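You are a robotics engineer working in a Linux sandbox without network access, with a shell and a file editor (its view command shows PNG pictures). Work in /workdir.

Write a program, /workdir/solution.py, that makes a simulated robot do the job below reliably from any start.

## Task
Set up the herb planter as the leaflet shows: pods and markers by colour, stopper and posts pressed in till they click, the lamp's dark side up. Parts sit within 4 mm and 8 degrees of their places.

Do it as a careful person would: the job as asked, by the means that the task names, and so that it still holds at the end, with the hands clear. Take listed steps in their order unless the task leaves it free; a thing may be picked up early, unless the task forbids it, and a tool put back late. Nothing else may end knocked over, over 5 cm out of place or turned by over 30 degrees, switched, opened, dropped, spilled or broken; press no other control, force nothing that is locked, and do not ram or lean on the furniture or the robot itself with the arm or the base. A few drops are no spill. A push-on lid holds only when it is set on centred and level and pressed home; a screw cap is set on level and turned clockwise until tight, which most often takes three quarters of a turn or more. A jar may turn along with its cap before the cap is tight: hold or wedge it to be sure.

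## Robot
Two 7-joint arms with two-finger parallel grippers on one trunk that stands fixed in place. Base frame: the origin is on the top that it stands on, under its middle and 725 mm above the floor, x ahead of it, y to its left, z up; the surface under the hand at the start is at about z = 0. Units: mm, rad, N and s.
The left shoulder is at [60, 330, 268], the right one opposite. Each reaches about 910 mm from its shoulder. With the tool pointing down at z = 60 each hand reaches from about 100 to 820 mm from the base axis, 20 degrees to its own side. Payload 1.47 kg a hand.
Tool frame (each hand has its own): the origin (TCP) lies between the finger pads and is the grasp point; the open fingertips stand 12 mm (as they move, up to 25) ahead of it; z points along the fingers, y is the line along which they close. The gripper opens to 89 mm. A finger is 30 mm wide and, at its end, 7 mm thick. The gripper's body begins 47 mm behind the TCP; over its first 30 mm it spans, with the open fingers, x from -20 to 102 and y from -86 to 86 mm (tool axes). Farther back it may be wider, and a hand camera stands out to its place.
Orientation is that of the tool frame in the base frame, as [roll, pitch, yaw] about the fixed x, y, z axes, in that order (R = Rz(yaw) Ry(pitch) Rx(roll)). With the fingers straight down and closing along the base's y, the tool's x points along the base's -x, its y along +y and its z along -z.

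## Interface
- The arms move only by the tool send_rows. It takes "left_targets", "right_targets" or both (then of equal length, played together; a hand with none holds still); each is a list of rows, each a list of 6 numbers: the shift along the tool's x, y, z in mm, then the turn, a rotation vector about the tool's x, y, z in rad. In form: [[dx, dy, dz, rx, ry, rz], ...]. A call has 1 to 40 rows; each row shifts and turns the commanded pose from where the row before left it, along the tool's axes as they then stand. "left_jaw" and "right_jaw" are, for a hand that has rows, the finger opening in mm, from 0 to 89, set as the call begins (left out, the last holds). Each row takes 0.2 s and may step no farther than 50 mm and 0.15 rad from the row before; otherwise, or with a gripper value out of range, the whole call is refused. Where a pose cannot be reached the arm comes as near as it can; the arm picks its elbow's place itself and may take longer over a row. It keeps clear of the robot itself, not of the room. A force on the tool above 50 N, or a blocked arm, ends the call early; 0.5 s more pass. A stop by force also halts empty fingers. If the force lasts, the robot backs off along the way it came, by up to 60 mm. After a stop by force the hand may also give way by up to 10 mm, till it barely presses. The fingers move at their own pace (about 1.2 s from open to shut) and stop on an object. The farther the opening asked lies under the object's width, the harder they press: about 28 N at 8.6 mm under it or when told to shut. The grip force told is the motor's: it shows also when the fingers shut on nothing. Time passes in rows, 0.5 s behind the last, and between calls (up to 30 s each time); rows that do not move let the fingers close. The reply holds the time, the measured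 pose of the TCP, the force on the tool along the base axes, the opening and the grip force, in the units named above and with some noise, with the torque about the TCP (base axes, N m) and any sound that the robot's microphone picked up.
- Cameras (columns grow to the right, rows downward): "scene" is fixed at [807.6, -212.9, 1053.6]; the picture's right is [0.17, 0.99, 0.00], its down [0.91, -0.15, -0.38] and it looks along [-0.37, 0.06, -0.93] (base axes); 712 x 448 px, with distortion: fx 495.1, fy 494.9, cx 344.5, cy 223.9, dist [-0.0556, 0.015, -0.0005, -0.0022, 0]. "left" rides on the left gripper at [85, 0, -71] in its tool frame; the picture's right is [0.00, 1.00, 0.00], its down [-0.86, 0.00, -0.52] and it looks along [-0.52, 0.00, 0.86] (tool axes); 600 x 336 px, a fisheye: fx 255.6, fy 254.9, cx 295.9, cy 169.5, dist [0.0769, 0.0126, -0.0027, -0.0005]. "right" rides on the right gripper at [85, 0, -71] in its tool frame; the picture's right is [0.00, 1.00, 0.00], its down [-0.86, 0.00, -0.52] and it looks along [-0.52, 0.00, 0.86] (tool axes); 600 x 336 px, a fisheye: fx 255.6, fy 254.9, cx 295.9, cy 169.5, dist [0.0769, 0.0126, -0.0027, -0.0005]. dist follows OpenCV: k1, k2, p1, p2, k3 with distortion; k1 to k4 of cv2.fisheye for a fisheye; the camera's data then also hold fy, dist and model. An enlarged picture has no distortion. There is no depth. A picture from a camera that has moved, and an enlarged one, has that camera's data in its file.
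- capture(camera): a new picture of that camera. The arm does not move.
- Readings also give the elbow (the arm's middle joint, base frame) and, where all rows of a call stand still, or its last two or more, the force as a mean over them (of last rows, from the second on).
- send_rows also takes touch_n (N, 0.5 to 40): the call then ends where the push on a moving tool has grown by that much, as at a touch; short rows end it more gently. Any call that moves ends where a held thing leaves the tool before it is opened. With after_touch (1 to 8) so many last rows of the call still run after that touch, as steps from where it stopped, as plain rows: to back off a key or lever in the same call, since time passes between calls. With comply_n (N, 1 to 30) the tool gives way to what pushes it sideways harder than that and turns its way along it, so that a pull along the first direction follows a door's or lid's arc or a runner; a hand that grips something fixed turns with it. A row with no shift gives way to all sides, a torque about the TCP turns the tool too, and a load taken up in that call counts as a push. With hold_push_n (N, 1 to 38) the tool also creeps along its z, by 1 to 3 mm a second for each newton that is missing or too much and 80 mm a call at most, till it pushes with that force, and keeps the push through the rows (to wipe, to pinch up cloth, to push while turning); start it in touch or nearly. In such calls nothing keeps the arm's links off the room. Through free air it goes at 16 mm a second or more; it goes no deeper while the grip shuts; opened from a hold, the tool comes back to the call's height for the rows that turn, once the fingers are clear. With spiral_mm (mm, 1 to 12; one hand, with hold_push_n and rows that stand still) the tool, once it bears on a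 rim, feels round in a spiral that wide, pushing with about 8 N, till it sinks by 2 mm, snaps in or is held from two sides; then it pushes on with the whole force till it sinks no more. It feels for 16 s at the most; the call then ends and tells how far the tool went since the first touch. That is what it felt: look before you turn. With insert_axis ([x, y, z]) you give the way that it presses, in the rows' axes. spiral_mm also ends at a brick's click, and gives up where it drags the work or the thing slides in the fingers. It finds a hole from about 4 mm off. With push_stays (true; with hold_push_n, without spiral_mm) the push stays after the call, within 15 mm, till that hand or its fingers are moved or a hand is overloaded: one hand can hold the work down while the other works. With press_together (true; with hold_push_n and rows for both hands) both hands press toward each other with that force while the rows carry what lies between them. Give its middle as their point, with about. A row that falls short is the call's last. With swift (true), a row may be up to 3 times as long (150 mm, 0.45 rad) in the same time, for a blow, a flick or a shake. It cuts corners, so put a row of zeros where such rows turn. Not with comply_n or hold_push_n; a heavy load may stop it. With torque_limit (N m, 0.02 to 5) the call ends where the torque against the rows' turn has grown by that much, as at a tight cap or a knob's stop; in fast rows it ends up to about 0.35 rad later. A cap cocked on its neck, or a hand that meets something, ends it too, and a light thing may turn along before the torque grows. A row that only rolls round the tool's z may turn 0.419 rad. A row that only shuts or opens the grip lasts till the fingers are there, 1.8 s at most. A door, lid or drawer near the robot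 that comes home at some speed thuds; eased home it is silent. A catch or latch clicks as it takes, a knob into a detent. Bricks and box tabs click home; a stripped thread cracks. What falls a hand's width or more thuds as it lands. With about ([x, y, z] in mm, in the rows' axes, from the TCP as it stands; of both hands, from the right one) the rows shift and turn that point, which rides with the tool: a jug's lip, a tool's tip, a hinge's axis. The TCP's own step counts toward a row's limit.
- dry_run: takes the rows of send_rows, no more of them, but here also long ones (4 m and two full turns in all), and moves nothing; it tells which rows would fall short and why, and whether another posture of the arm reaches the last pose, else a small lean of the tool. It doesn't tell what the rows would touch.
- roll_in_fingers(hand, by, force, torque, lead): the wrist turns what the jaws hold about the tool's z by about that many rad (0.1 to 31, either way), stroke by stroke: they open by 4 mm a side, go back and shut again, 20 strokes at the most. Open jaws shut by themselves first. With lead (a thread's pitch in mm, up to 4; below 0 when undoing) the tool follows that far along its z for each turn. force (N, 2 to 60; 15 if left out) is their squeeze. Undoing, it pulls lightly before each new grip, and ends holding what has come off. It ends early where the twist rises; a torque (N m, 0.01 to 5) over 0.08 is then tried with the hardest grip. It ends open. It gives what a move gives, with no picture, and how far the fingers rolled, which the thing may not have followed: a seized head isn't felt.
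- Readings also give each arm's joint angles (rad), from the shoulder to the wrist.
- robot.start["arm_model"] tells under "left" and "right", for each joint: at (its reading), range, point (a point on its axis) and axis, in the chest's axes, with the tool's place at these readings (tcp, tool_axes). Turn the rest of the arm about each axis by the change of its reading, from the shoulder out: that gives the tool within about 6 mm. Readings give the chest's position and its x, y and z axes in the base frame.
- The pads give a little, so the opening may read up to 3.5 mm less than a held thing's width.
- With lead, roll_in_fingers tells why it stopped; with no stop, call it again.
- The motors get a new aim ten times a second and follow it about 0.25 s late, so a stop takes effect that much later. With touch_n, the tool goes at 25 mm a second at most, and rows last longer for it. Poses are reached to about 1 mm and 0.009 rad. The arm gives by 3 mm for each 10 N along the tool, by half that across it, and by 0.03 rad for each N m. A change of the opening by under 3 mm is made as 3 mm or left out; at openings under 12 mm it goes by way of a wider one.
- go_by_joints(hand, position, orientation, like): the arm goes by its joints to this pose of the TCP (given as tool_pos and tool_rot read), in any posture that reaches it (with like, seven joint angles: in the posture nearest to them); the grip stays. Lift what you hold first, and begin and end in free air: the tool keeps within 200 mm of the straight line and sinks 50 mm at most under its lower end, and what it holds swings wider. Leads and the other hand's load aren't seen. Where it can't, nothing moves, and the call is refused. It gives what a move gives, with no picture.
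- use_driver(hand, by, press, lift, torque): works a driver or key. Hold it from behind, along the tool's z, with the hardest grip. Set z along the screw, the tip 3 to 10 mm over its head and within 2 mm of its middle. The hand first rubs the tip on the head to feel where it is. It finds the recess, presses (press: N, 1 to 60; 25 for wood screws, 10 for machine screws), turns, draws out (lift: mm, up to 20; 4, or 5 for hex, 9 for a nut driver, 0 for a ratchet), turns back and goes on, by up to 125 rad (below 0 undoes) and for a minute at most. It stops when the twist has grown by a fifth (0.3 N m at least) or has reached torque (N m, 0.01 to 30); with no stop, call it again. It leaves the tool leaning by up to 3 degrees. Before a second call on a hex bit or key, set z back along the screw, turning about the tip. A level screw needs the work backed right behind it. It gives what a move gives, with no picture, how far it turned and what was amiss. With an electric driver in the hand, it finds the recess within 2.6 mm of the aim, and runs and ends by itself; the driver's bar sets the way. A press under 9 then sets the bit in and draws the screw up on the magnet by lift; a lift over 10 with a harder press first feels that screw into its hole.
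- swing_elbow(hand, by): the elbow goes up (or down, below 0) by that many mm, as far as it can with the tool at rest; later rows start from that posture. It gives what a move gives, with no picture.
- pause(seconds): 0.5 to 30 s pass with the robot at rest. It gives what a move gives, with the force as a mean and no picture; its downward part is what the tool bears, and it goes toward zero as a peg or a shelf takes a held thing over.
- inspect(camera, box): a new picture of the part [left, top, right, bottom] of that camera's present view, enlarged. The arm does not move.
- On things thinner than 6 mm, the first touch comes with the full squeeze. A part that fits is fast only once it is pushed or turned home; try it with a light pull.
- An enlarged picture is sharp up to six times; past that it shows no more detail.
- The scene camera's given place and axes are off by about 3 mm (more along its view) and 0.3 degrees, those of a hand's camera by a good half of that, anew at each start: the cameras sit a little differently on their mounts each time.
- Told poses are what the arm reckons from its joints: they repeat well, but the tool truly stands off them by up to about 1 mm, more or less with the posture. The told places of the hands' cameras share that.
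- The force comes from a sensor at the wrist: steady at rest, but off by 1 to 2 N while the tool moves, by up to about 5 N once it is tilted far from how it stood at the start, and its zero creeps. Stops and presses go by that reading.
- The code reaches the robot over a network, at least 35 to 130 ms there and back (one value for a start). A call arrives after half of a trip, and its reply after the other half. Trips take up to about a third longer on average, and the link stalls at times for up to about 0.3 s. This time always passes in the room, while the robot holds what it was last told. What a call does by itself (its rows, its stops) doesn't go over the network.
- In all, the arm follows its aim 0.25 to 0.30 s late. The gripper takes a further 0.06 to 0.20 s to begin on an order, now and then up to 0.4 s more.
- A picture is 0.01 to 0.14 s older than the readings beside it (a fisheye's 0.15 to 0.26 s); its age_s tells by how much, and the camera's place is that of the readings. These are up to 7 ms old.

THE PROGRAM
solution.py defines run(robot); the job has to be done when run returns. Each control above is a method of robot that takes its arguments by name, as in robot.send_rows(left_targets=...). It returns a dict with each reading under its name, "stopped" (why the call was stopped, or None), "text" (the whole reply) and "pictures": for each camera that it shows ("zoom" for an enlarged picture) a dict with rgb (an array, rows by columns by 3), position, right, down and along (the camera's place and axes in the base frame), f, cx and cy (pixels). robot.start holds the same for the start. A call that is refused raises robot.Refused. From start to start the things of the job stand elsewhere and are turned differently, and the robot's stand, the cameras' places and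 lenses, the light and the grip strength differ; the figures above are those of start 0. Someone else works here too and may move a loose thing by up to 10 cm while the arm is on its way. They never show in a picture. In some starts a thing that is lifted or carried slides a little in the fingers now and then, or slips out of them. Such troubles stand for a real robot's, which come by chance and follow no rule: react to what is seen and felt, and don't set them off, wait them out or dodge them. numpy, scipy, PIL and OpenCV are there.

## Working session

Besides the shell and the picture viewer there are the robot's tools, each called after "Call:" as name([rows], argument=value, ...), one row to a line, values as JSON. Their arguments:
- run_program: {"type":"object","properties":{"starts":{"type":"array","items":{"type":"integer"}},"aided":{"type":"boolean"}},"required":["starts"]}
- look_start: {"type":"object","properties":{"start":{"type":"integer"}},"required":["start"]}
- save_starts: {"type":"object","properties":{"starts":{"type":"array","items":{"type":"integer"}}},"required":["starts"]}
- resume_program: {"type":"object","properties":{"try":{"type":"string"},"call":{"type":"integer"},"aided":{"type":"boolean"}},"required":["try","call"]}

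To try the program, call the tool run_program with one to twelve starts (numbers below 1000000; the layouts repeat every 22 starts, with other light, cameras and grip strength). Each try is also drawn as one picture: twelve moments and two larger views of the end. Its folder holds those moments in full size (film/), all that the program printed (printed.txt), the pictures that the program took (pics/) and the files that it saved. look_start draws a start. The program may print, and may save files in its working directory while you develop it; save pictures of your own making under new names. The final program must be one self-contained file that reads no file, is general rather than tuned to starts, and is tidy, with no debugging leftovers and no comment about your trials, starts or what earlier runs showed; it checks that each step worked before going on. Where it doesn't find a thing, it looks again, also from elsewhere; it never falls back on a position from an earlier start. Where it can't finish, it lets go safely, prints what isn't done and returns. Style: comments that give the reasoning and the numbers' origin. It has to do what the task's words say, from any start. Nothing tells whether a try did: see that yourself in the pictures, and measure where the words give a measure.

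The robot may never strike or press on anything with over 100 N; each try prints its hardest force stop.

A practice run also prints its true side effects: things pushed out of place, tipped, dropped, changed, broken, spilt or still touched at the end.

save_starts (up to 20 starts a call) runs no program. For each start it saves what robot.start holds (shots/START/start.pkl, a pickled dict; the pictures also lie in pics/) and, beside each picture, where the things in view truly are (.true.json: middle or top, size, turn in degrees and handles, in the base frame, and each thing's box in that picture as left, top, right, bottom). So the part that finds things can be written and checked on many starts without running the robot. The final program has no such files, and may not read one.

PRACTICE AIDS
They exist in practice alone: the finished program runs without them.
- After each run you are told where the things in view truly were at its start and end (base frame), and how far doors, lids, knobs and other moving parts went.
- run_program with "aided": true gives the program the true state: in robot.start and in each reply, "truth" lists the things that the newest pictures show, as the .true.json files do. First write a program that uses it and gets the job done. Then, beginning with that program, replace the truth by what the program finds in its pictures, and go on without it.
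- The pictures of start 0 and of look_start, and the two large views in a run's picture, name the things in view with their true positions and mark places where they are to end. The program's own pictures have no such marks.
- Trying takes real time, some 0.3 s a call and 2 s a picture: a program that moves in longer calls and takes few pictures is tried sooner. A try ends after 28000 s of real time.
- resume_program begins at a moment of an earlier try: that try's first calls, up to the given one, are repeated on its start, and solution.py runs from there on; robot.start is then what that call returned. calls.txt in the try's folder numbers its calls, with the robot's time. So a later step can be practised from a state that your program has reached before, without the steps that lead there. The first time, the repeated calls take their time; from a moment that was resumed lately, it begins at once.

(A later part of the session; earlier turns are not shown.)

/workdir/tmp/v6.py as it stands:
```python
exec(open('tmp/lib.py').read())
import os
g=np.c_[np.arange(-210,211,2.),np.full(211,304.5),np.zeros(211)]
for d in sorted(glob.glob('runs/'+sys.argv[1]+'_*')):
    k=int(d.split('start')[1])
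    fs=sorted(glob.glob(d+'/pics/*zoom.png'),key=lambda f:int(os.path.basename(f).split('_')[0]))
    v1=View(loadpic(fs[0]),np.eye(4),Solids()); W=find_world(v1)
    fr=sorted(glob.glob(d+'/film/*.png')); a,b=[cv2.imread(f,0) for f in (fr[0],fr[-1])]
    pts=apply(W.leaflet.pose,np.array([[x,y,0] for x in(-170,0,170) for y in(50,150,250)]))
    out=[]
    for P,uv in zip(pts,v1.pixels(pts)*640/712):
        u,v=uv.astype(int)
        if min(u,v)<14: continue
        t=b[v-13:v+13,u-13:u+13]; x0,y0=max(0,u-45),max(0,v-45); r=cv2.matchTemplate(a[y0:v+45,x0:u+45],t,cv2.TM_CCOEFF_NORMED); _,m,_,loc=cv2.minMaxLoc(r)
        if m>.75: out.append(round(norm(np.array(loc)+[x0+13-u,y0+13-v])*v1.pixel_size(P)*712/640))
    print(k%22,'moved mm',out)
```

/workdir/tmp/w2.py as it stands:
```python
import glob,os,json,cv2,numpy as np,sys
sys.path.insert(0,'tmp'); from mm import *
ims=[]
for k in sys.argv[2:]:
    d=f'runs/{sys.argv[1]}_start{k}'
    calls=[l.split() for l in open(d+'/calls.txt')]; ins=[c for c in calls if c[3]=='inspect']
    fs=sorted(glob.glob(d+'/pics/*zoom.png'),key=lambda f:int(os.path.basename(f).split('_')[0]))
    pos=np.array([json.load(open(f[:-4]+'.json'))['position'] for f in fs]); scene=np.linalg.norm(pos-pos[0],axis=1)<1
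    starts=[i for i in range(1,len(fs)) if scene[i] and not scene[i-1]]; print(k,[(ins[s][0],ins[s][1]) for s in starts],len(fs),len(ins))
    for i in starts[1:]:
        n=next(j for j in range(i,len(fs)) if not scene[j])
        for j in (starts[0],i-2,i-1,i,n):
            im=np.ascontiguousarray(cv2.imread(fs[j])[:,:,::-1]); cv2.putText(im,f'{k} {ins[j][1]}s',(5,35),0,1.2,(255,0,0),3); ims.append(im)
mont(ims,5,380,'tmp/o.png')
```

```bash
cd /workdir && ls runs/039_start245 && python3 tmp/v6.py 039; python3 tmp/w2.py 039 245 252; head -3 runs/039_start245/calls.txt | cut -c1-200
```

```text
calls.txt
film
film.png
pics
printed.txt
solution.py
1 moved mm [0, 0, 0, 0, 0, 0, 0]
2 moved mm [0, 0, 0, 0, 0, 0]
3 moved mm [2, 75, 0, 0, 0, 0, 0, 0]
4 moved mm [0, 0, 0, 0, 0, 0]
5 moved mm [0, 0, 0, 0, 0]
6 moved mm [0, 0, 0, 0, 0, 0, 0, 0]
7 moved mm [0, 0, 0, 0, 0]
8 moved mm [68, 0, 0, 0]
9 moved mm [0, 0, 0, 0, 0, 0, 0]
10 moved mm [0, 0, 0, 0, 0]
11 moved mm [0, 0, 0, 0, 0]
245 [('44', '58.0'), ('259', '318.5'), ('322', '391.0')] 148 148
252 [('44', '56.0'), ('339', '412.6')] 132 132
1 1.2 s send_rows
2 2.0 s send_rows
3 3.9 s go_by_joints
```

View /workdir/tmp/o.png

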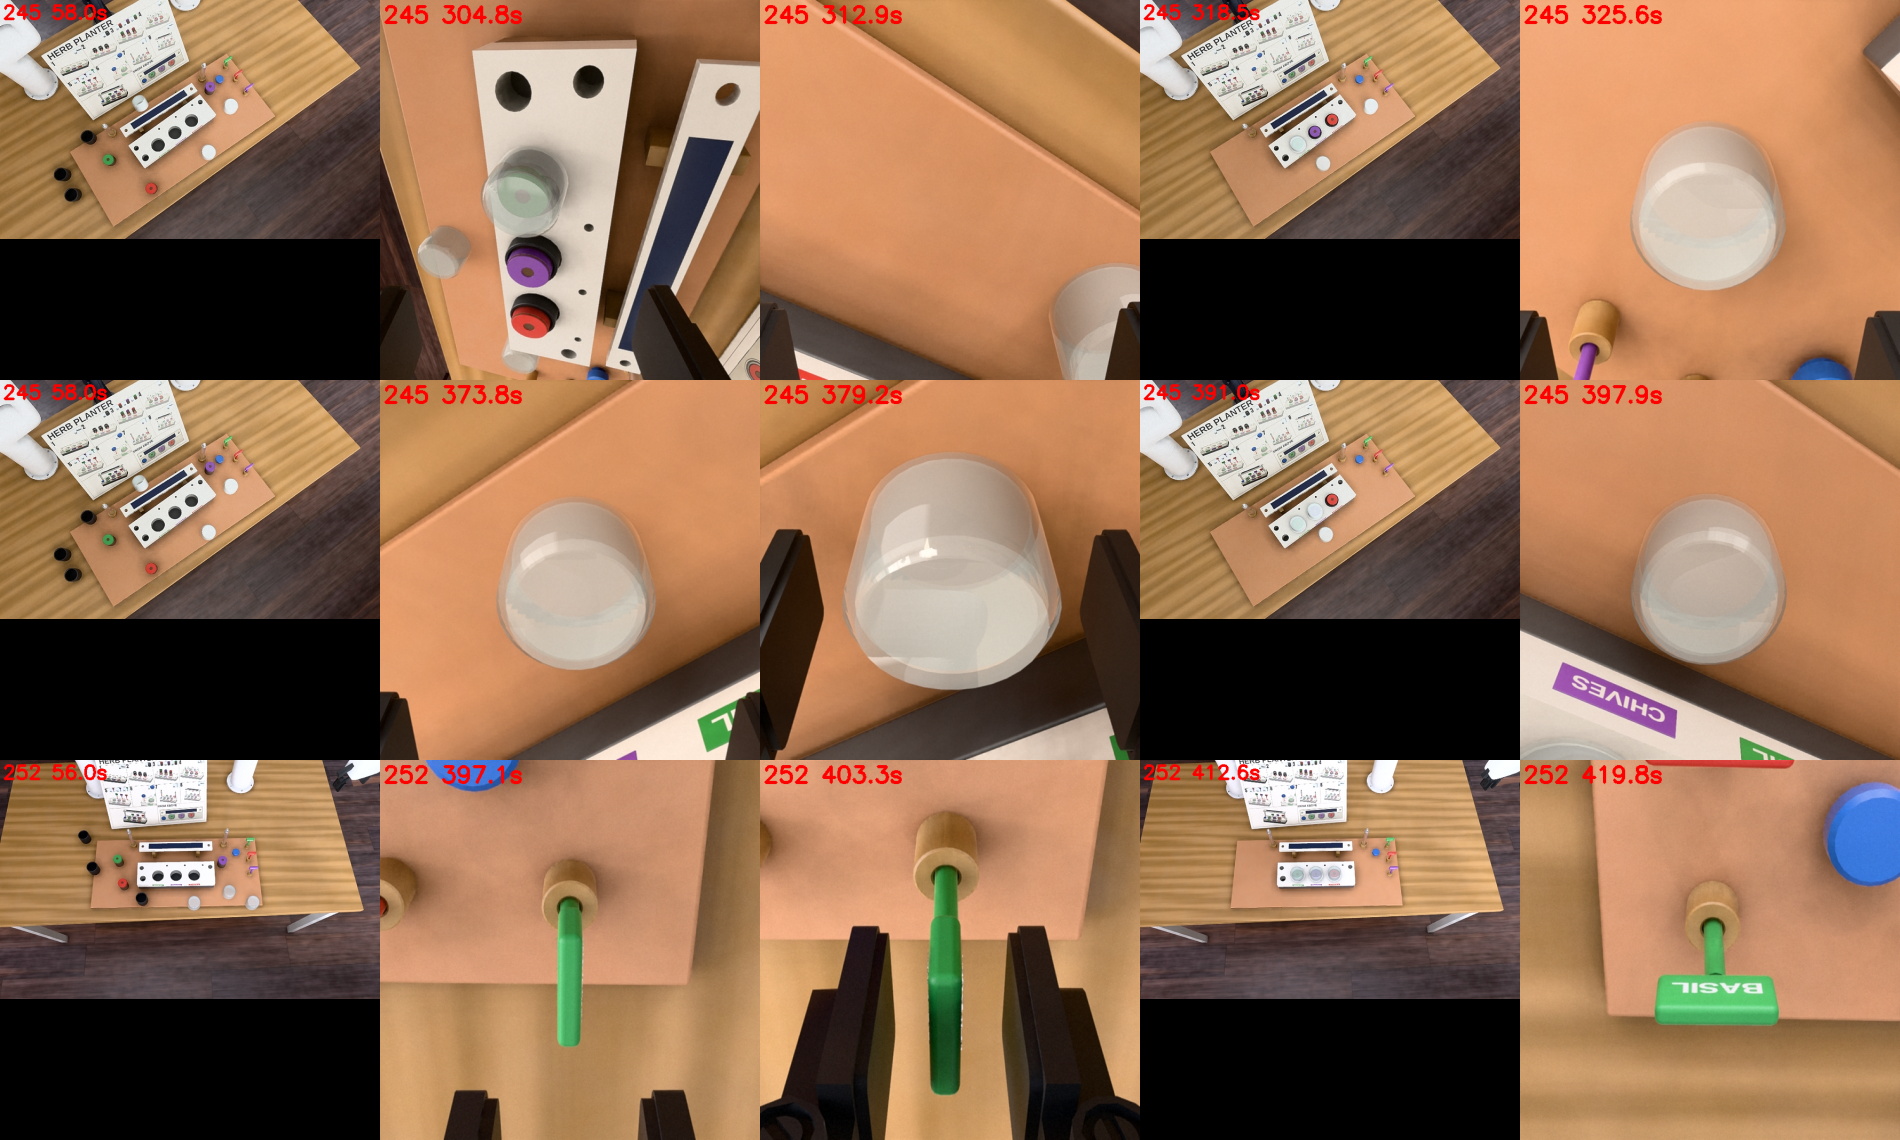

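Call:
run_program(starts=[254,255,256,257,258,259,260,261,262,263,264])

```text
start 254: the program ran to its end; ended at 641 s after 560 calls; force stops 0; side effects: none; picture: runs/040_start254/film.png
truly, at the start (base frame, mm): herb planter middle [540.0, -69.0, 42.0], turned 135.0 degrees; seed basket middle [676.0, -368.0, 34.0], turned -22.0 degrees; green seed pod middle [656.0, -257.0, 36.0], turned 69.0 degrees; seedling dome middle [567.0, 60.0, 31.0], turned 65.0 degrees; green herb marker middle [233.0, 48.0, 52.0], turned 135.0 degrees; seed basket middle [791.0, -389.0, 22.0], turned -162.0 degrees; purple seed pod middle [349.0, 23.0, 36.0], turned 135.0 degrees; seedling dome middle [407.0, 91.0, 31.0], turned 57.0 degrees; purple herb marker middle [320.0, 136.0, 52.0], turned 135.0 degrees; seed basket middle [605.0, -337.0, 34.0], turned 135.0 degrees; red seed pod middle [740.0, -231.0, 36.0], turned -84.0 degrees; seedling dome middle [484.0, 128.0, 31.0], turned 147.0 degrees; red herb marker middle [277.0, 92.0, 52.0], turned 135.0 degrees; grow lamp middle [456.0, -154.0, 59.0], turned 135.0 degrees; filler stopper middle [289.0, 33.0, 22.0], turned 135.0 degrees; lamp post middle [562.0, -302.0, 79.0], turned 135.0 degrees
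truly, at the end (base frame, mm): herb planter middle [540.0, -69.0, 42.0], turned 135.0 degrees; seed basket middle [599.0, -108.0, 62.0], turned 4.0 degrees; green seed pod middle [600.0, -108.0, 68.0], turned 71.0 degrees; seedling dome middle [499.0, -10.0, 91.0], turned 11.0 degrees; green herb marker middle [544.0, -113.0, 80.0], turned -45.0 degrees; seed basket middle [499.0, -11.0, 62.0], turned -114.0 degrees; purple seed pod middle [550.0, -59.0, 68.0], turned 76.0 degrees; seedling dome middle [599.0, -109.0, 91.0], turned 123.0 degrees; purple herb marker middle [494.0, -67.0, 80.0], turned -45.0 degrees; seed basket middle [549.0, -60.0, 62.0], turned 45.0 degrees; red seed pod middle [498.0, -10.0, 68.0], turned -41.0 degrees; seedling dome middle [549.0, -60.0, 91.0], turned 102.0 degrees; red herb marker middle [445.0, -16.0, 80.0], turned -45.0 degrees; grow lamp middle [525.0, -85.0, 167.0], turned 135.0 degrees; filler stopper middle [647.0, -143.0, 74.0], turned -173.0 degrees; lamp post middle [430.0, 10.0, 107.0], turned -122.0 degrees
The planter is set up.

start 255: the program ran to its end; ended at 709 s after 609 calls; force stops 0; side effects: none; picture: runs/040_start255/film.png
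truly, at the start (base frame, mm): herb planter middle [538.0, 225.0, 42.0], turned 178.0 degrees; seed basket middle [850.0, 175.0, 34.0], turned 67.0 degrees; green seed pod middle [752.0, 170.0, 36.0], turned 175.0 degrees; seedling dome middle [583.0, 326.0, 31.0], turned -160.0 degrees; green herb marker middle [235.0, 99.0, 52.0], turned 178.0 degrees; seed basket middle [869.0, 83.0, 34.0], turned -74.0 degrees; purple seed pod middle [336.0, 161.0, 36.0], turned 178.0 degrees; seedling dome middle [444.0, 365.0, 26.0], turned 178.0 degrees; purple herb marker middle [238.0, 223.0, 52.0], turned 178.0 degrees; seed basket middle [803.0, 81.0, 34.0], turned -82.0 degrees; red seed pod middle [728.0, 272.0, 36.0], turned 22.0 degrees; seedling dome middle [369.0, 339.0, 31.0], turned -125.0 degrees; red herb marker middle [236.0, 161.0, 52.0], turned 178.0 degrees; grow lamp middle [535.0, 106.0, 59.0], turned 178.0 degrees; filler stopper middle [285.0, 127.0, 22.0], turned 178.0 degrees; lamp post middle [714.0, 71.0, 79.0], turned 178.0 degrees
truly, at the end (base frame, mm): herb planter middle [538.0, 225.0, 42.0], turned 178.0 degrees; seed basket middle [608.0, 236.0, 62.0], turned 80.0 degrees; green seed pod middle [609.0, 235.0, 68.0], turned -178.0 degrees; seedling dome middle [608.0, 236.0, 91.0], turned -121.0 degrees; green herb marker middle [572.0, 195.0, 80.0], turned -1.0 degrees; seed basket middle [538.0, 238.0, 62.0], turned -61.0 degrees; purple seed pod middle [538.0, 237.0, 68.0], turned -140.0 degrees; seedling dome middle [538.0, 238.0, 91.0], turned 102.0 degrees; purple herb marker middle [501.0, 195.0, 80.0], turned 179.0 degrees; seed basket middle [468.0, 239.0, 62.0], turned -51.0 degrees; red seed pod middle [468.0, 240.0, 68.0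], turned 17.0 degrees; seedling dome middle [468.0, 239.0, 91.0], turned -156.0 degrees; red herb marker middle [431.0, 197.0, 80.0], turned 178.0 degrees; grow lamp middle [537.0, 203.0, 167.0], turned 179.0 degrees; filler stopper middle [667.0, 244.0, 74.0], turned -87.0 degrees; lamp post middle [404.0, 207.0, 107.0], turned -72.0 degrees
The planter is set up.

start 256: the program ran to its end; ended at 743 s after 604 calls; force stops 0; side effects: none; picture: runs/040_start256/film.png
truly, at the start (base frame, mm): herb planter middle [530.0, -150.0, 42.0], turned 90.0 degrees; seed basket middle [462.0, -511.0, 28.0], turned -146.0 degrees; green seed pod middle [460.0, -385.0, 36.0], turned 90.0 degrees; seedling dome middle [660.0, 194.0, 25.0], turned 90.0 degrees; green herb marker middle [396.0, 150.0, 52.0], turned 90.0 degrees; seed basket middle [344.0, -512.0, 27.0], turned 146.0 degrees; purple seed pod middle [480.0, 42.0, 36.0], turned 68.0 degrees; seedling dome middle [636.0, 28.0, 31.0], turned -64.0 degrees; purple herb marker middle [520.0, 150.0, 52.0], turned 90.0 degrees; seed basket middle [405.0, -392.0, 34.0], turned 97.0 degrees; red seed pod middle [588.0, -388.0, 36.0], turned -79.0 degrees; seedling dome middle [667.0, -165.0, 26.0], turned 26.0 degrees; red herb marker middle [458.0, 150.0, 52.0], turned 90.0 degrees; grow lamp middle [410.0, -150.0, 59.0], turned 90.0 degrees; filler stopper middle [425.0, 100.0, 22.0], turned 90.0 degrees; lamp post middle [380.0, -330.0, 79.0], turned 90.0 degrees
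truly, at the end (base frame, mm): herb planter middle [530.0, -150.0, 42.0], turned 90.0 degrees; seed basket middle [542.0, -80.0, 62.0], turned 15.0 degrees; green seed pod middle [544.0, -219.0, 68.0], turned 111.0 degrees; seedling dome middle [542.0, -79.0, 91.0], turned 7.0 degrees; green herb marker middle [500.0, -185.0, 80.0], turned 90.0 degrees; seed basket middle [543.0, -150.0, 62.0], turned -152.0 degrees; purple seed pod middle [543.0, -150.0, 68.0], turned 8.0 degrees; seedling dome middle [542.0, -219.0, 91.0], turned -52.0 degrees; purple herb marker middle [500.0, -115.0, 80.0], turned 90.0 degrees; seed basket middle [543.0, -219.0, 62.0], turned 142.0 degrees; red seed pod middle [543.0, -79.0, 68.0], turned -24.0 degrees; seedling dome middle [542.0, -151.0, 91.0], turned 85.0 degrees; red herb marker middle [499.0, -44.0, 80.0], turned 90.0 degrees; grow lamp middle [509.0, -149.0, 167.0], turned 90.0 degrees; filler stopper middle [552.0, -278.0, 74.0], turned 131.0 degrees; lamp post middle [508.0, -16.0, 107.0], turned 150.0 degrees
Setback: the basket is no longer where it was.
The planter is set up.

start 257: the program ran to its end; ended at 645 s after 550 calls; force stops 0; side effects: none; picture: runs/040_start257/film.png
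truly, at the start (base frame, mm): herb planter middle [552.0, -156.0, 42.0], turned 135.0 degrees; seed basket middle [643.0, -454.0, 34.0], turned -25.0 degrees; green seed pod middle [653.0, -371.0, 36.0], turned -164.0 degrees; seedling dome middle [648.0, -61.0, 26.0], turned -61.0 degrees; green herb marker middle [245.0, -38.0, 52.0], turned 135.0 degrees; seed basket middle [734.0, -511.0, 22.0], turned -105.0 degrees; purple seed pod middle [382.0, -31.0, 36.0], turned -24.0 degrees; seedling dome middle [404.0, 117.0, 31.0], turned -74.0 degrees; purple herb marker middle [332.0, 49.0, 52.0], turned 135.0 degrees; seed basket middle [696.0, -139.0, 34.0], turned -163.0 degrees; red seed pod middle [759.0, -243.0, 36.0], turned -109.0 degrees; seedling dome middle [434.0, 13.0, 31.0], turned 150.0 degrees; red herb marker middle [288.0, 6.0, 52.0], turned 135.0 degrees; grow lamp middle [467.0, -240.0, 59.0], turned 135.0 degrees; filler stopper middle [301.0, -53.0, 22.0], turned 135.0 degrees; lamp post middle [573.0, -389.0, 79.0], turned 135.0 degrees
truly, at the end (base frame, mm): herb planter middle [552.0, -156.0, 42.0], turned 135.0 degrees; seed basket middle [610.0, -197.0, 62.0], turned 0.0 degrees; green seed pod middle [611.0, -197.0, 68.0], turned -136.0 degrees; seedling dome middle [510.0, -97.0, 91.0], turned -106.0 degrees; green herb marker middle [556.0, -201.0, 80.0], turned -45.0 degrees; seed basket middle [510.0, -97.0, 62.0], turned -82.0 degrees; purple seed pod middle [560.0, -147.0, 68.0], turned -56.0 degrees; seedling dome middle [560.0, -146.0, 91.0], turned -133.0 degrees; purple herb marker middle [506.0, -152.0, 80.0], turned -45.0 degrees; seed basket middle [561.0, -147.0, 62.0], turned -153.0 degrees; red seed pod middle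 [510.0, -96.0, 68.0], turned -76.0 degrees; seedling dome middle [610.0, -196.0, 91.0], turned 54.0 degrees; red herb marker middle [456.0, -102.0, 80.0], turned -45.0 degrees; grow lamp middle [536.0, -172.0, 167.0], turned 135.0 degrees; filler stopper middle [658.0, -230.0, 74.0], turned 172.0 degrees; lamp post middle [631.0, -266.0, 107.0], turned 146.0 degrees
The planter is set up.

start 258: the program ran to its end; ended at 1298 s after 1031 calls; force stops 0; side effects: herb stopper on the floor; picture: runs/040_start258/film.png
truly, at the start (base frame, mm): herb planter middle [530.0, -50.0, 42.0], turned 90.0 degrees; seed basket middle [501.0, -425.0, 22.0], turned -159.0 degrees; green seed pod middle [460.0, -285.0, 36.0], turned 90.0 degrees; seedling dome middle [335.0, 244.0, 26.0], turned -146.0 degrees; green herb marker middle [396.0, 250.0, 52.0], turned 90.0 degrees; seed basket middle [425.0, -406.0, 28.0], turned -40.0 degrees; purple seed pod middle [497.0, 180.0, 36.0], turned 69.0 degrees; seedling dome middle [644.0, 222.0, 31.0], turned 155.0 degrees; purple herb marker middle [520.0, 250.0, 52.0], turned 90.0 degrees; seed basket middle [373.0, -302.0, 34.0], turned 64.0 degrees; red seed pod middle [571.0, -318.0, 36.0], turned -41.0 degrees; seedling dome middle [626.0, -69.0, 31.0], turned -2.0 degrees; red herb marker middle [458.0, 250.0, 52.0], turned 90.0 degrees; grow lamp middle [410.0, -50.0, 59.0], turned 90.0 degrees; filler stopper middle [425.0, 200.0, 22.0], turned 90.0 degrees; lamp post middle [380.0, -230.0, 79.0], turned 90.0 degrees
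truly, at the end (base frame, mm): herb planter middle [530.0, -50.0, 42.0], turned 90.0 degrees; seed basket middle [542.0, -119.0, 62.0], turned -130.0 degrees; green seed pod middle [543.0, -119.0, 68.0], turned 104.0 degrees; seedling dome middle [543.0, 20.0, 91.0], turned 152.0 degrees; green herb marker middle [501.0, -85.0, 80.0], turned 90.0 degrees; seed basket middle [543.0, -50.0, 62.0], turned 89.0 degrees; purple seed pod middle [544.0, -50.0, 68.0], turned 33.0 degrees; seedling dome middle [543.0, -50.0, 91.0], turned 112.0 degrees; purple herb marker middle [500.0, -15.0, 80.0], turned 90.0 degrees; seed basket middle [543.0, 21.0, 62.0], turned 26.0 degrees; red seed pod middle [544.0, 21.0, 68.0], turned -18.0 degrees; seedling dome middle [543.0, -120.0, 91.0], turned 20.0 degrees; red herb marker middle [500.0, 55.0, 80.0], turned 90.0 degrees; grow lamp middle [410.0, -50.0, 59.0], turned 90.0 degrees; filler stopper middle [1642.0, 1159.0, -710.0], turned -175.0 degrees; lamp post middle [380.0, -230.0, 79.0], turned 90.0 degrees
Setback: the stopper does not go in.
Setback: the stopper does not go in.
Setback: the left hand was stopped on its way.
Setback: no stopper is to be found.
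Setback: no stopper is to be found.
Setback: no stopper is to be found.
Setback: no stopper is to be found.
Setback: no stopper is to be found.
Setback: no stopper is to be found.
Not done: stopper, post, post, lamp.

start 259: the program ran to its end; ended at 811 s after 643 calls; force stops 0; side effects: none; picture: runs/040_start259/film.png
truly, at the start (base frame, mm): herb planter middle [530.0, 0.0, 42.0], turned 90.0 degrees; seed basket middle [496.0, -362.0, 27.0], turned -14.0 degrees; green seed pod middle [460.0, -235.0, 36.0], turned 90.0 degrees; seedling dome middle [371.0, -45.0, 31.0], turned -89.0 degrees; green herb marker middle [396.0, 300.0, 52.0], turned 90.0 degrees; seed basket middle [326.0, -307.0, 22.0], turned -104.0 degrees; purple seed pod middle [460.0, 200.0, 36.0], turned 90.0 degrees; seedling dome middle [624.0, 283.0, 31.0], turned -77.0 degrees; purple herb marker middle [520.0, 300.0, 52.0], turned 90.0 degrees; seed basket middle [301.0, -100.0, 22.0], turned 80.0 degrees; red seed pod middle [563.0, -224.0, 36.0], turned 128.0 degrees; seedling dome middle [660.0, 127.0, 28.0], turned -48.0 degrees; red herb marker middle [458.0, 300.0, 52.0], turned 90.0 degrees; grow lamp middle [410.0, 0.0, 59.0], turned 90.0 degrees; filler stopper middle [425.0, 250.0, 22.0], turned 90.0 degrees; lamp post middle [380.0, -180.0, 79.0], turned 90.0 degrees
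truly, at the end (base frame, mm): herb planter middle [530.0, 0.0, 42.0], turned 90.0 degrees; seed basket middle [543.0, -70.0, 62.0], turned 28.0 degrees; green seed pod middle [543.0, -69.0, 68.0], turned 124.0 degrees; seedling dome middle [543.0, 71.0, 91.0], turned -125.0 degrees; green herb marker middle [500.0, -35.0, 80.0], turned 90.0 degrees; seed basket middle [544.0, 0.0, 62.0], turned -164.0 degrees; purple seed pod middle [544.0, 0.0, 68.0], turned 84.0 degrees; seedling dome middle [543.0, -69.0, 91.0], turned -117.0 degrees; purple herb marker middle [501.0, 34.0, 80.0], turned 90.0 degrees; seed basket middle [543.0, 70.0, 62.0], turned -42.0 degrees; red seed pod middle [544.0, 70.0, 68.0], turned 157.0 degrees; seedling dome middle [543.0, 0.0, 91.0], turned -104.0 degrees; red herb marker middle [501.0, 104.0, 80.0], turned 90.0 degrees; grow lamp middle [509.0, 0.0, 167.0], turned 90.0 degrees; filler stopper middle [552.0, -128.0, 74.0], turned 137.0 degrees; lamp post middle [508.0, 134.0, 107.0], turned -158.0 degrees
The planter is set up.

start 260: the program ran to its end; ended at 769 s after 621 calls; force stops 0; side effects: none; picture: runs/040_start260/film.png
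truly, at the start (base frame, mm): herb planter middle [540.0, 236.0, 42.0], turned 178.0 degrees; seed basket middle [832.0, 177.0, 34.0], turned -14.0 degrees; green seed pod middle [772.0, 156.0, 36.0], turned 178.0 degrees; seedling dome middle [479.0, 63.0, 31.0], turned -91.0 degrees; green herb marker middle [235.0, 114.0, 52.0], turned 178.0 degrees; seed basket middle [908.0, 228.0, 22.0], turned -26.0 degrees; purple seed pod middle [355.0, 153.0, 36.0], turned 75.0 degrees; seedling dome middle [217.0, 334.0, 31.0], turned 17.0 degrees; purple herb marker middle [240.0, 238.0, 52.0], turned 178.0 degrees; seed basket middle [567.0, 3.0, 22.0], turned 1.0 degrees; red seed pod middle [759.0, 266.0, 36.0], turned -139.0 degrees; seedling dome middle [533.0, 352.0, 31.0], turned -24.0 degrees; red herb marker middle [237.0, 176.0, 52.0], turned 178.0 degrees; grow lamp middle [535.0, 116.0, 59.0], turned 178.0 degrees; filler stopper middle [286.0, 141.0, 22.0], turned 178.0 degrees; lamp post middle [714.0, 78.0, 79.0], turned 178.0 degrees
truly, at the end (base frame, mm): herb planter middle [540.0, 236.0, 42.0], turned 178.0 degrees; seed basket middle [611.0, 245.0, 62.0], turned -30.0 degrees; green seed pod middle [612.0, 246.0, 68.0], turned 167.0 degrees; seedling dome middle [541.0, 247.0, 91.0], turned -32.0 degrees; green herb marker middle [573.0, 205.0, 80.0], turned -2.0 degrees; seed basket middle [541.0, 248.0, 62.0], turned -17.0 degrees; purple seed pod middle [542.0, 247.0, 68.0], turned 146.0 degrees; seedling dome middle [470.0, 251.0, 91.0], turned -102.0 degrees; purple herb marker middle [503.0, 208.0, 80.0], turned 178.0 degrees; seed basket middle [471.0, 252.0, 62.0], turned 136.0 degrees; red seed pod middle [471.0, 252.0, 68.0],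 turned -122.0 degrees; seedling dome middle [610.0, 245.0, 91.0], turned -61.0 degrees; red herb marker middle [434.0, 209.0, 80.0], turned 178.0 degrees; grow lamp middle [539.0, 214.0, 167.0], turned 178.0 degrees; filler stopper middle [669.0, 252.0, 74.0], turned -71.0 degrees; lamp post middle [405.0, 219.0, 107.0], turned -70.0 degrees
The planter is set up.

start 261: the program ran to its end; ended at 661 s after 561 calls; force stops 0; side effects: none; picture: runs/040_start261/film.png
truly, at the start (base frame, mm): herb planter middle [548.0, -138.0, 42.0], turned 88.0 degrees; seed basket middle [461.0, -528.0, 21.0], turned 174.0 degrees; green seed pod middle [475.0, -386.0, 36.0], turned 9.0 degrees; seedling dome middle [571.0, 67.0, 31.0], turned 88.0 degrees; green herb marker middle [426.0, 167.0, 52.0], turned 88.0 degrees; seed basket middle [393.0, -489.0, 28.0], turned 21.0 degrees; purple seed pod middle [503.0, 51.0, 36.0], turned -179.0 degrees; seedling dome middle [629.0, 149.0, 31.0], turned 88.0 degrees; purple herb marker middle [550.0, 162.0, 52.0], turned 88.0 degrees; seed basket middle [366.0, -211.0, 34.0], turned 176.0 degrees; red seed pod middle [582.0, -379.0, 36.0], turned -69.0 degrees; seedling dome middle [662.0, -29.0, 31.0], turned -71.0 degrees; red herb marker middle [488.0, 165.0, 52.0], turned 88.0 degrees; grow lamp middle [428.0, -133.0, 59.0], turned 88.0 degrees; filler stopper middle [453.0, 116.0, 22.0], turned 88.0 degrees; lamp post middle [391.0, -312.0, 79.0], turned 88.0 degrees
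truly, at the end (base frame, mm): herb planter middle [548.0, -138.0, 42.0], turned 88.0 degrees; seed basket middle [563.0, -69.0, 62.0], turned -55.0 degrees; green seed pod middle [558.0, -209.0, 68.0], turned 24.0 degrees; seedling dome middle [557.0, -208.0, 91.0], turned 77.0 degrees; green herb marker middle [517.0, -172.0, 80.0], turned 87.0 degrees; seed basket middle [561.0, -138.0, 62.0], turned 112.0 degrees; purple seed pod middle [561.0, -138.0, 68.0], turned -134.0 degrees; seedling dome middle [563.0, -67.0, 91.0], turned 36.0 degrees; purple herb marker middle [520.0, -102.0, 80.0], turned 88.0 degrees; seed basket middle [558.0, -208.0, 62.0], turned 178.0 degrees; red seed pod middle [564.0, -69.0, 68.0], turned -41.0 degrees; seedling dome middle [560.0, -138.0, 91.0], turned -35.0 degrees; red herb marker middle [522.0, -32.0, 80.0], turned 88.0 degrees; grow lamp middle [526.0, -136.0, 167.0], turned 88.0 degrees; filler stopper middle [565.0, -266.0, 74.0], turned 32.0 degrees; lamp post middle [521.0, -271.0, 107.0], turned 94.0 degrees
The planter is set up.

start 262: the program ran to its end; ended at 668 s after 570 calls; force stops 0; side effects: none; picture: runs/040_start262/film.png
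truly, at the start (base frame, mm): herb planter middle [529.0, -52.0, 42.0], turned -85.0 degrees; seed basket middle [397.0, -448.0, 22.0], turned 49.0 degrees; green seed pod middle [462.0, -278.0, 36.0], turned 89.0 degrees; seedling dome middle [608.0, 162.0, 31.0], turned -17.0 degrees; green herb marker middle [409.0, 258.0, 52.0], turned 89.0 degrees; seed basket middle [386.0, -346.0, 34.0], turned 89.0 degrees; purple seed pod middle [490.0, 171.0, 36.0], turned 22.0 degrees; seedling dome middle [661.0, 309.0, 25.0], turned -51.0 degrees; purple herb marker middle [533.0, 256.0, 52.0], turned 89.0 degrees; seed basket middle [598.0, -313.0, 34.0], turned 14.0 degrees; red seed pod middle [516.0, -270.0, 36.0], turned -173.0 degrees; seedling dome middle [656.0, -46.0, 31.0], turned -161.0 degrees; red herb marker middle [471.0, 257.0, 52.0], turned 89.0 degrees; grow lamp middle [417.0, -42.0, 59.0], turned 89.0 degrees; filler stopper middle [437.0, 208.0, 22.0], turned 89.0 degrees; lamp post middle [383.0, -221.0, 79.0], turned 89.0 degrees
truly, at the end (base frame, mm): herb planter middle [529.0, -52.0, 42.0], turned -85.0 degrees; seed basket middle [510.0, 17.0, 62.0], turned 99.0 degrees; green seed pod middle [511.0, 17.0, 68.0], turned 115.0 degrees; seedling dome middle [518.0, -52.0, 91.0], turned -48.0 degrees; green herb marker middle [556.0, -15.0, 80.0], turned 95.0 degrees; seed basket middle [523.0, -123.0, 62.0], turned 138.0 degrees; purple seed pod middle [518.0, -53.0, 68.0], turned 11.0 degrees; seedling dome middle [523.0, -122.0, 91.0], turned -160.0 degrees; purple herb marker middle [562.0, -85.0, 80.0], turned 95.0 degrees; seed basket middle [517.0, -52.0, 62.0], turned 47.0 degrees; red seed pod middle [523.0, -123.0, 68.0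], turned -156.0 degrees; seedling dome middle [511.0, 16.0, 91.0], turned -141.0 degrees; red herb marker middle [567.0, -154.0, 80.0], turned 95.0 degrees; grow lamp middle [551.0, -49.0, 167.0], turned 95.0 degrees; filler stopper middle [496.0, 74.0, 74.0], turned 143.0 degrees; lamp post middle [562.0, -184.0, 107.0], turned 127.0 degrees
Setback: the dome does not go in.
The planter is set up.

start 263: the program ran to its end; ended at 748 s after 597 calls; force stops 0; side effects: none; picture: runs/040_start263/film.png
truly, at the start (base frame, mm): herb planter middle [490.0, -21.0, 42.0], turned 135.0 degrees; seed basket middle [723.0, -175.0, 34.0], turned 66.0 degrees; green seed pod middle [607.0, -236.0, 36.0], turned 135.0 degrees; seedling dome middle [355.0, 246.0, 31.0], turned 173.0 degrees; green herb marker middle [183.0, 96.0, 52.0], turned 135.0 degrees; seed basket middle [754.0, -281.0, 22.0], turned -85.0 degrees; purple seed pod middle [299.0, 71.0, 36.0], turned 135.0 degrees; seedling dome middle [148.0, 44.0, 26.0], turned -3.0 degrees; purple herb marker middle [271.0, 184.0, 52.0], turned 135.0 degrees; seed basket middle [426.0, -209.0, 34.0], turned -29.0 degrees; red seed pod middle [650.0, -202.0, 36.0], turned 131.0 degrees; seedling dome middle [588.0, 64.0, 28.0], turned 146.0 degrees; red herb marker middle [227.0, 140.0, 52.0], turned 135.0 degrees; grow lamp middle [406.0, -106.0, 59.0], turned 135.0 degrees; filler stopper middle [239.0, 81.0, 22.0], turned 135.0 degrees; lamp post middle [512.0, -254.0, 79.0], turned 135.0 degrees
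truly, at the end (base frame, mm): herb planter middle [490.0, -21.0, 42.0], turned 135.0 degrees; seed basket middle [500.0, -12.0, 62.0], turned 103.0 degrees; green seed pod middle [549.0, -59.0, 68.0], turned 148.0 degrees; seedling dome middle [550.0, -59.0, 91.0], turned 150.0 degrees; green herb marker middle [494.0, -67.0, 80.0], turned -45.0 degrees; seed basket middle [449.0, 38.0, 62.0], turned -36.0 degrees; purple seed pod middle [499.0, -11.0, 68.0], turned 77.0 degrees; seedling dome middle [449.0, 38.0, 91.0], turned 90.0 degrees; purple herb marker middle [445.0, -17.0, 80.0], turned -45.0 degrees; seed basket middle [548.0, -60.0, 62.0], turned -30.0 degrees; red seed pod middle [449.0, 39.0, 68.0], turned 169.0 degrees; seedling dome middle [499.0, -12.0, 91.0], turned 57.0 degrees; red herb marker middle [394.0, 32.0, 80.0], turned -45.0 degrees; grow lamp middle [475.0, -37.0, 167.0], turned 135.0 degrees; filler stopper middle [597.0, -96.0, 74.0], turned 172.0 degrees; lamp post middle [570.0, -131.0, 107.0], turned 145.0 degrees
The planter is set up.

start 264: the program ran to its end; ended at 823 s after 673 calls; force stops 0; side effects: none; picture: runs/040_start264/film.png
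truly, at the start (base frame, mm): herb planter middle [481.0, -156.0, 42.0], turned 135.0 degrees; seed basket middle [692.0, -337.0, 34.0], turned 168.0 degrees; green seed pod middle [622.0, -363.0, 36.0], turned 163.0 degrees; seedling dome middle [474.0, 12.0, 31.0], turned 73.0 degrees; green herb marker middle [174.0, -38.0, 52.0], turned 135.0 degrees; seed basket middle [666.0, -527.0, 21.0], turned 48.0 degrees; purple seed pod middle [286.0, -36.0, 36.0], turned 103.0 degrees; seedling dome middle [306.0, 127.0, 31.0], turned 134.0 degrees; purple herb marker middle [262.0, 49.0, 52.0], turned 135.0 degrees; seed basket middle [544.0, -424.0, 34.0], turned 135.0 degrees; red seed pod middle [658.0, -216.0, 36.0], turned 73.0 degrees; seedling dome middle [374.0, 80.0, 31.0], turned -28.0 degrees; red herb marker middle [218.0, 6.0, 52.0], turned 135.0 degrees; grow lamp middle [396.0, -240.0, 59.0], turned 135.0 degrees; filler stopper middle [230.0, -53.0, 22.0], turned 135.0 degrees; lamp post middle [502.0, -389.0, 79.0], turned 135.0 degrees
truly, at the end (base frame, mm): herb planter middle [481.0, -156.0, 42.0], turned 135.0 degrees; seed basket middle [539.0, -196.0, 62.0], turned -180.0 degrees; green seed pod middle [539.0, -195.0, 68.0], turned -131.0 degrees; seedling dome middle [539.0, -196.0, 91.0], turned 36.0 degrees; green herb marker middle [483.0, -202.0, 80.0], turned -45.0 degrees; seed basket middle [441.0, -98.0, 62.0], turned 76.0 degrees; purple seed pod middle [490.0, -147.0, 68.0], turned 108.0 degrees; seedling dome middle [489.0, -147.0, 91.0], turned 25.0 degrees; purple herb marker middle [435.0, -152.0, 80.0], turned -45.0 degrees; seed basket middle [490.0, -147.0, 62.0], turned -154.0 degrees; red seed pod middle [441.0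, -97.0, 68.0], turned 96.0 degrees; seedling dome middle [440.0, -98.0, 91.0], turned -89.0 degrees; red herb marker middle [386.0, -103.0, 80.0], turned -45.0 degrees; grow lamp middle [465.0, -171.0, 167.0], turned 135.0 degrees; filler stopper middle [587.0, -231.0, 74.0], turned -176.0 degrees; lamp post middle [560.0, -266.0, 107.0], turned 153.0 degrees
Setback: the basket does not go in.
Setback: the green pod is not between the fingers.
The planter is set up.
```

```bash
cd /workdir && cat tmp/seq.py; awk '{print $1,$2,$4,$5,$6,$7,$8}' runs/040_start258/calls.txt | sed -n 425,560p | tr '\n' ';' | sed 's/send_rows/r/g; s/ *;/; /g'
```

```text
import sys,glob,os,json,cv2,numpy as np
d='runs/'+sys.argv[1].replace('_','_start'); t0,t1=map(float,sys.argv[2:4]); cols,w=int(sys.argv[4]),int(sys.argv[5])
calls=[l.split() for l in open(d+'/calls.txt') if l[0].isdigit()]
ins=[(int(c[0]),float(c[1])) for c in calls if c[3]=='inspect']
fs=sorted(glob.glob(d+'/pics/*zoom.png'),key=lambda f:int(os.path.basename(f).split('_')[0])); assert len(fs)==len(ins)
ims=[]
for (n,t),f in zip(ins,fs):
    j=json.load(open(f[:-4]+'.json'))
    if t0<=t<=t1 and j['position'][2]<800:
        im=cv2.imread(f); s=w/max(im.shape[:2]); im=cv2.resize(im,None,fx=s,fy=s,interpolation=cv2.INTER_AREA); o=np.zeros((w,w,3),np.uint8); o[:im.shape[0],:im.shape[1]]=im
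        cv2.putText(o,f'{n} {t:.0f}s',(2,14),0,.5,(255,0,0),2); ims.append(o)
ims+=[0*ims[0]]*(-len(ims)%cols)
cv2.imwrite('tmp/o.png',np.vstack([np.hstack(ims[i:i+cols]) for i in range(0,len(ims),cols)]))
425 548.5 r; 426 549.6 pause; 427 549.7 inspect; 428 551.3 r; 429 552.5 pause; 430 552.5 inspect; 431 552.8 inspect; 432 553.8 r; 433 554.7 r; 434 555.5 r; 435 556.3 r; 436 558.3 r; 437 559.5 r; 438 560.7 pause; 439 560.8 inspect; 440 562.0 r; 441 563.2 pause; 442 568.7 r; 443 568.8 inspect; 444 568.8 inspect; 445 568.9 inspect; 446 569.0 inspect; 447 569.1 inspect; 448 569.4 inspect; 449 569.4 inspect; 450 569.5 inspect; 451 569.6 inspect; 452 569.7 inspect; 453 575.5 r; 454 576.7 pause; 455 576.8 inspect; 456 577.1 inspect; 457 578.1 r; 458 579.0 r; 459 580.8 r; 460 582.1 r; 461 583.2 pause; 462 583.3 inspect; 463 584.6 r; 464 585.7 pause; 465 587.9 r; 466 589.0 pause; 467 590.4 r; 468 591.5 r; 469 593.1 go_by_joints; 470 594.2 go_by_joints; 471 594.3 inspect; 472 594.4 inspect; 473 594.4 inspect; 474 594.5 inspect; 475 594.6 inspect; 476 594.7 inspect; 477 594.8 inspect; 478 594.8 inspect; 479 594.9 inspect; 480 595.0 inspect; 481 597.0 r; 482 599.5 go_by_joints; 483 600.7 go_by_joints; 484 602.3 r; 485 603.5 pause; 486 603.5 inspect; 487 605.2 r; 488 607.0 go_by_joints; 489 608.2 pause; 490 608.2 inspect; 491 609.8 r; 492 612.4 go_by_joints; 493 613.9 go_by_joints; 494 615.1 pause; 495 615.2 inspect; 496 616.6 r; 497 619.1 go_by_joints; 498 621.5 go_by_joints; 499 623.0 go_by_joints; 500 623.8 r; 501 625.0 pause; 502 625.0 inspect; 503 626.4 r; 504 628.9 go_by_joints; 505 631.5 go_by_joints; 506 632.5 go_by_joints; 507 635.0 r; 508 638.3 go_by_joints; 509 639.1 r; 510 640.3 pause; 511 640.4 inspect; 512 641.5 r; 513 644.6 go_by_joints; 514 646.3 r; 515 648.0 go_by_joints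; 516 648.8 r; 517 649.9 pause; 518 650.0 inspect; 519 651.5 r; 520 654.0 go_by_joints; 521 654.9 r; 522 657.8 go_by_joints; 523 658.6 r; 524 659.8 pause; 525 659.9 inspect; 526 663.6 r; 527 664.8 pause; 528 664.9 inspect; 529 666.3 r; 530 668.3 go_by_joints; 531 670.1 go_by_joints; 532 671.3 pause; 533 671.4 inspect; 534 672.6 r; 535 674.8 go_by_joints; 536 677.1 go_by_joints; 537 678.6 go_by_joints; 538 679.4 r; 539 680.6 pause; 540 680.6 inspect; 541 681.8 r; 542 684.0 go_by_joints; 543 684.8 r; 544 686.0 pause; 545 686.0 inspect; 546 687.6 r; 547 690.2 go_by_joints; 548 691.3 go_by_joints; 549 693.0 r; 550 694.1 pause; 551 694.2 inspect; 552 698.1 r; 553 699.3 pause; 554 699.3 inspect; 555 700.6 r; 556 703.3 go_by_joints; 557 704.4 go_by_joints; 558 706.1 r; 559 708.0 go_by_joints; 560 708.9 r; 
```

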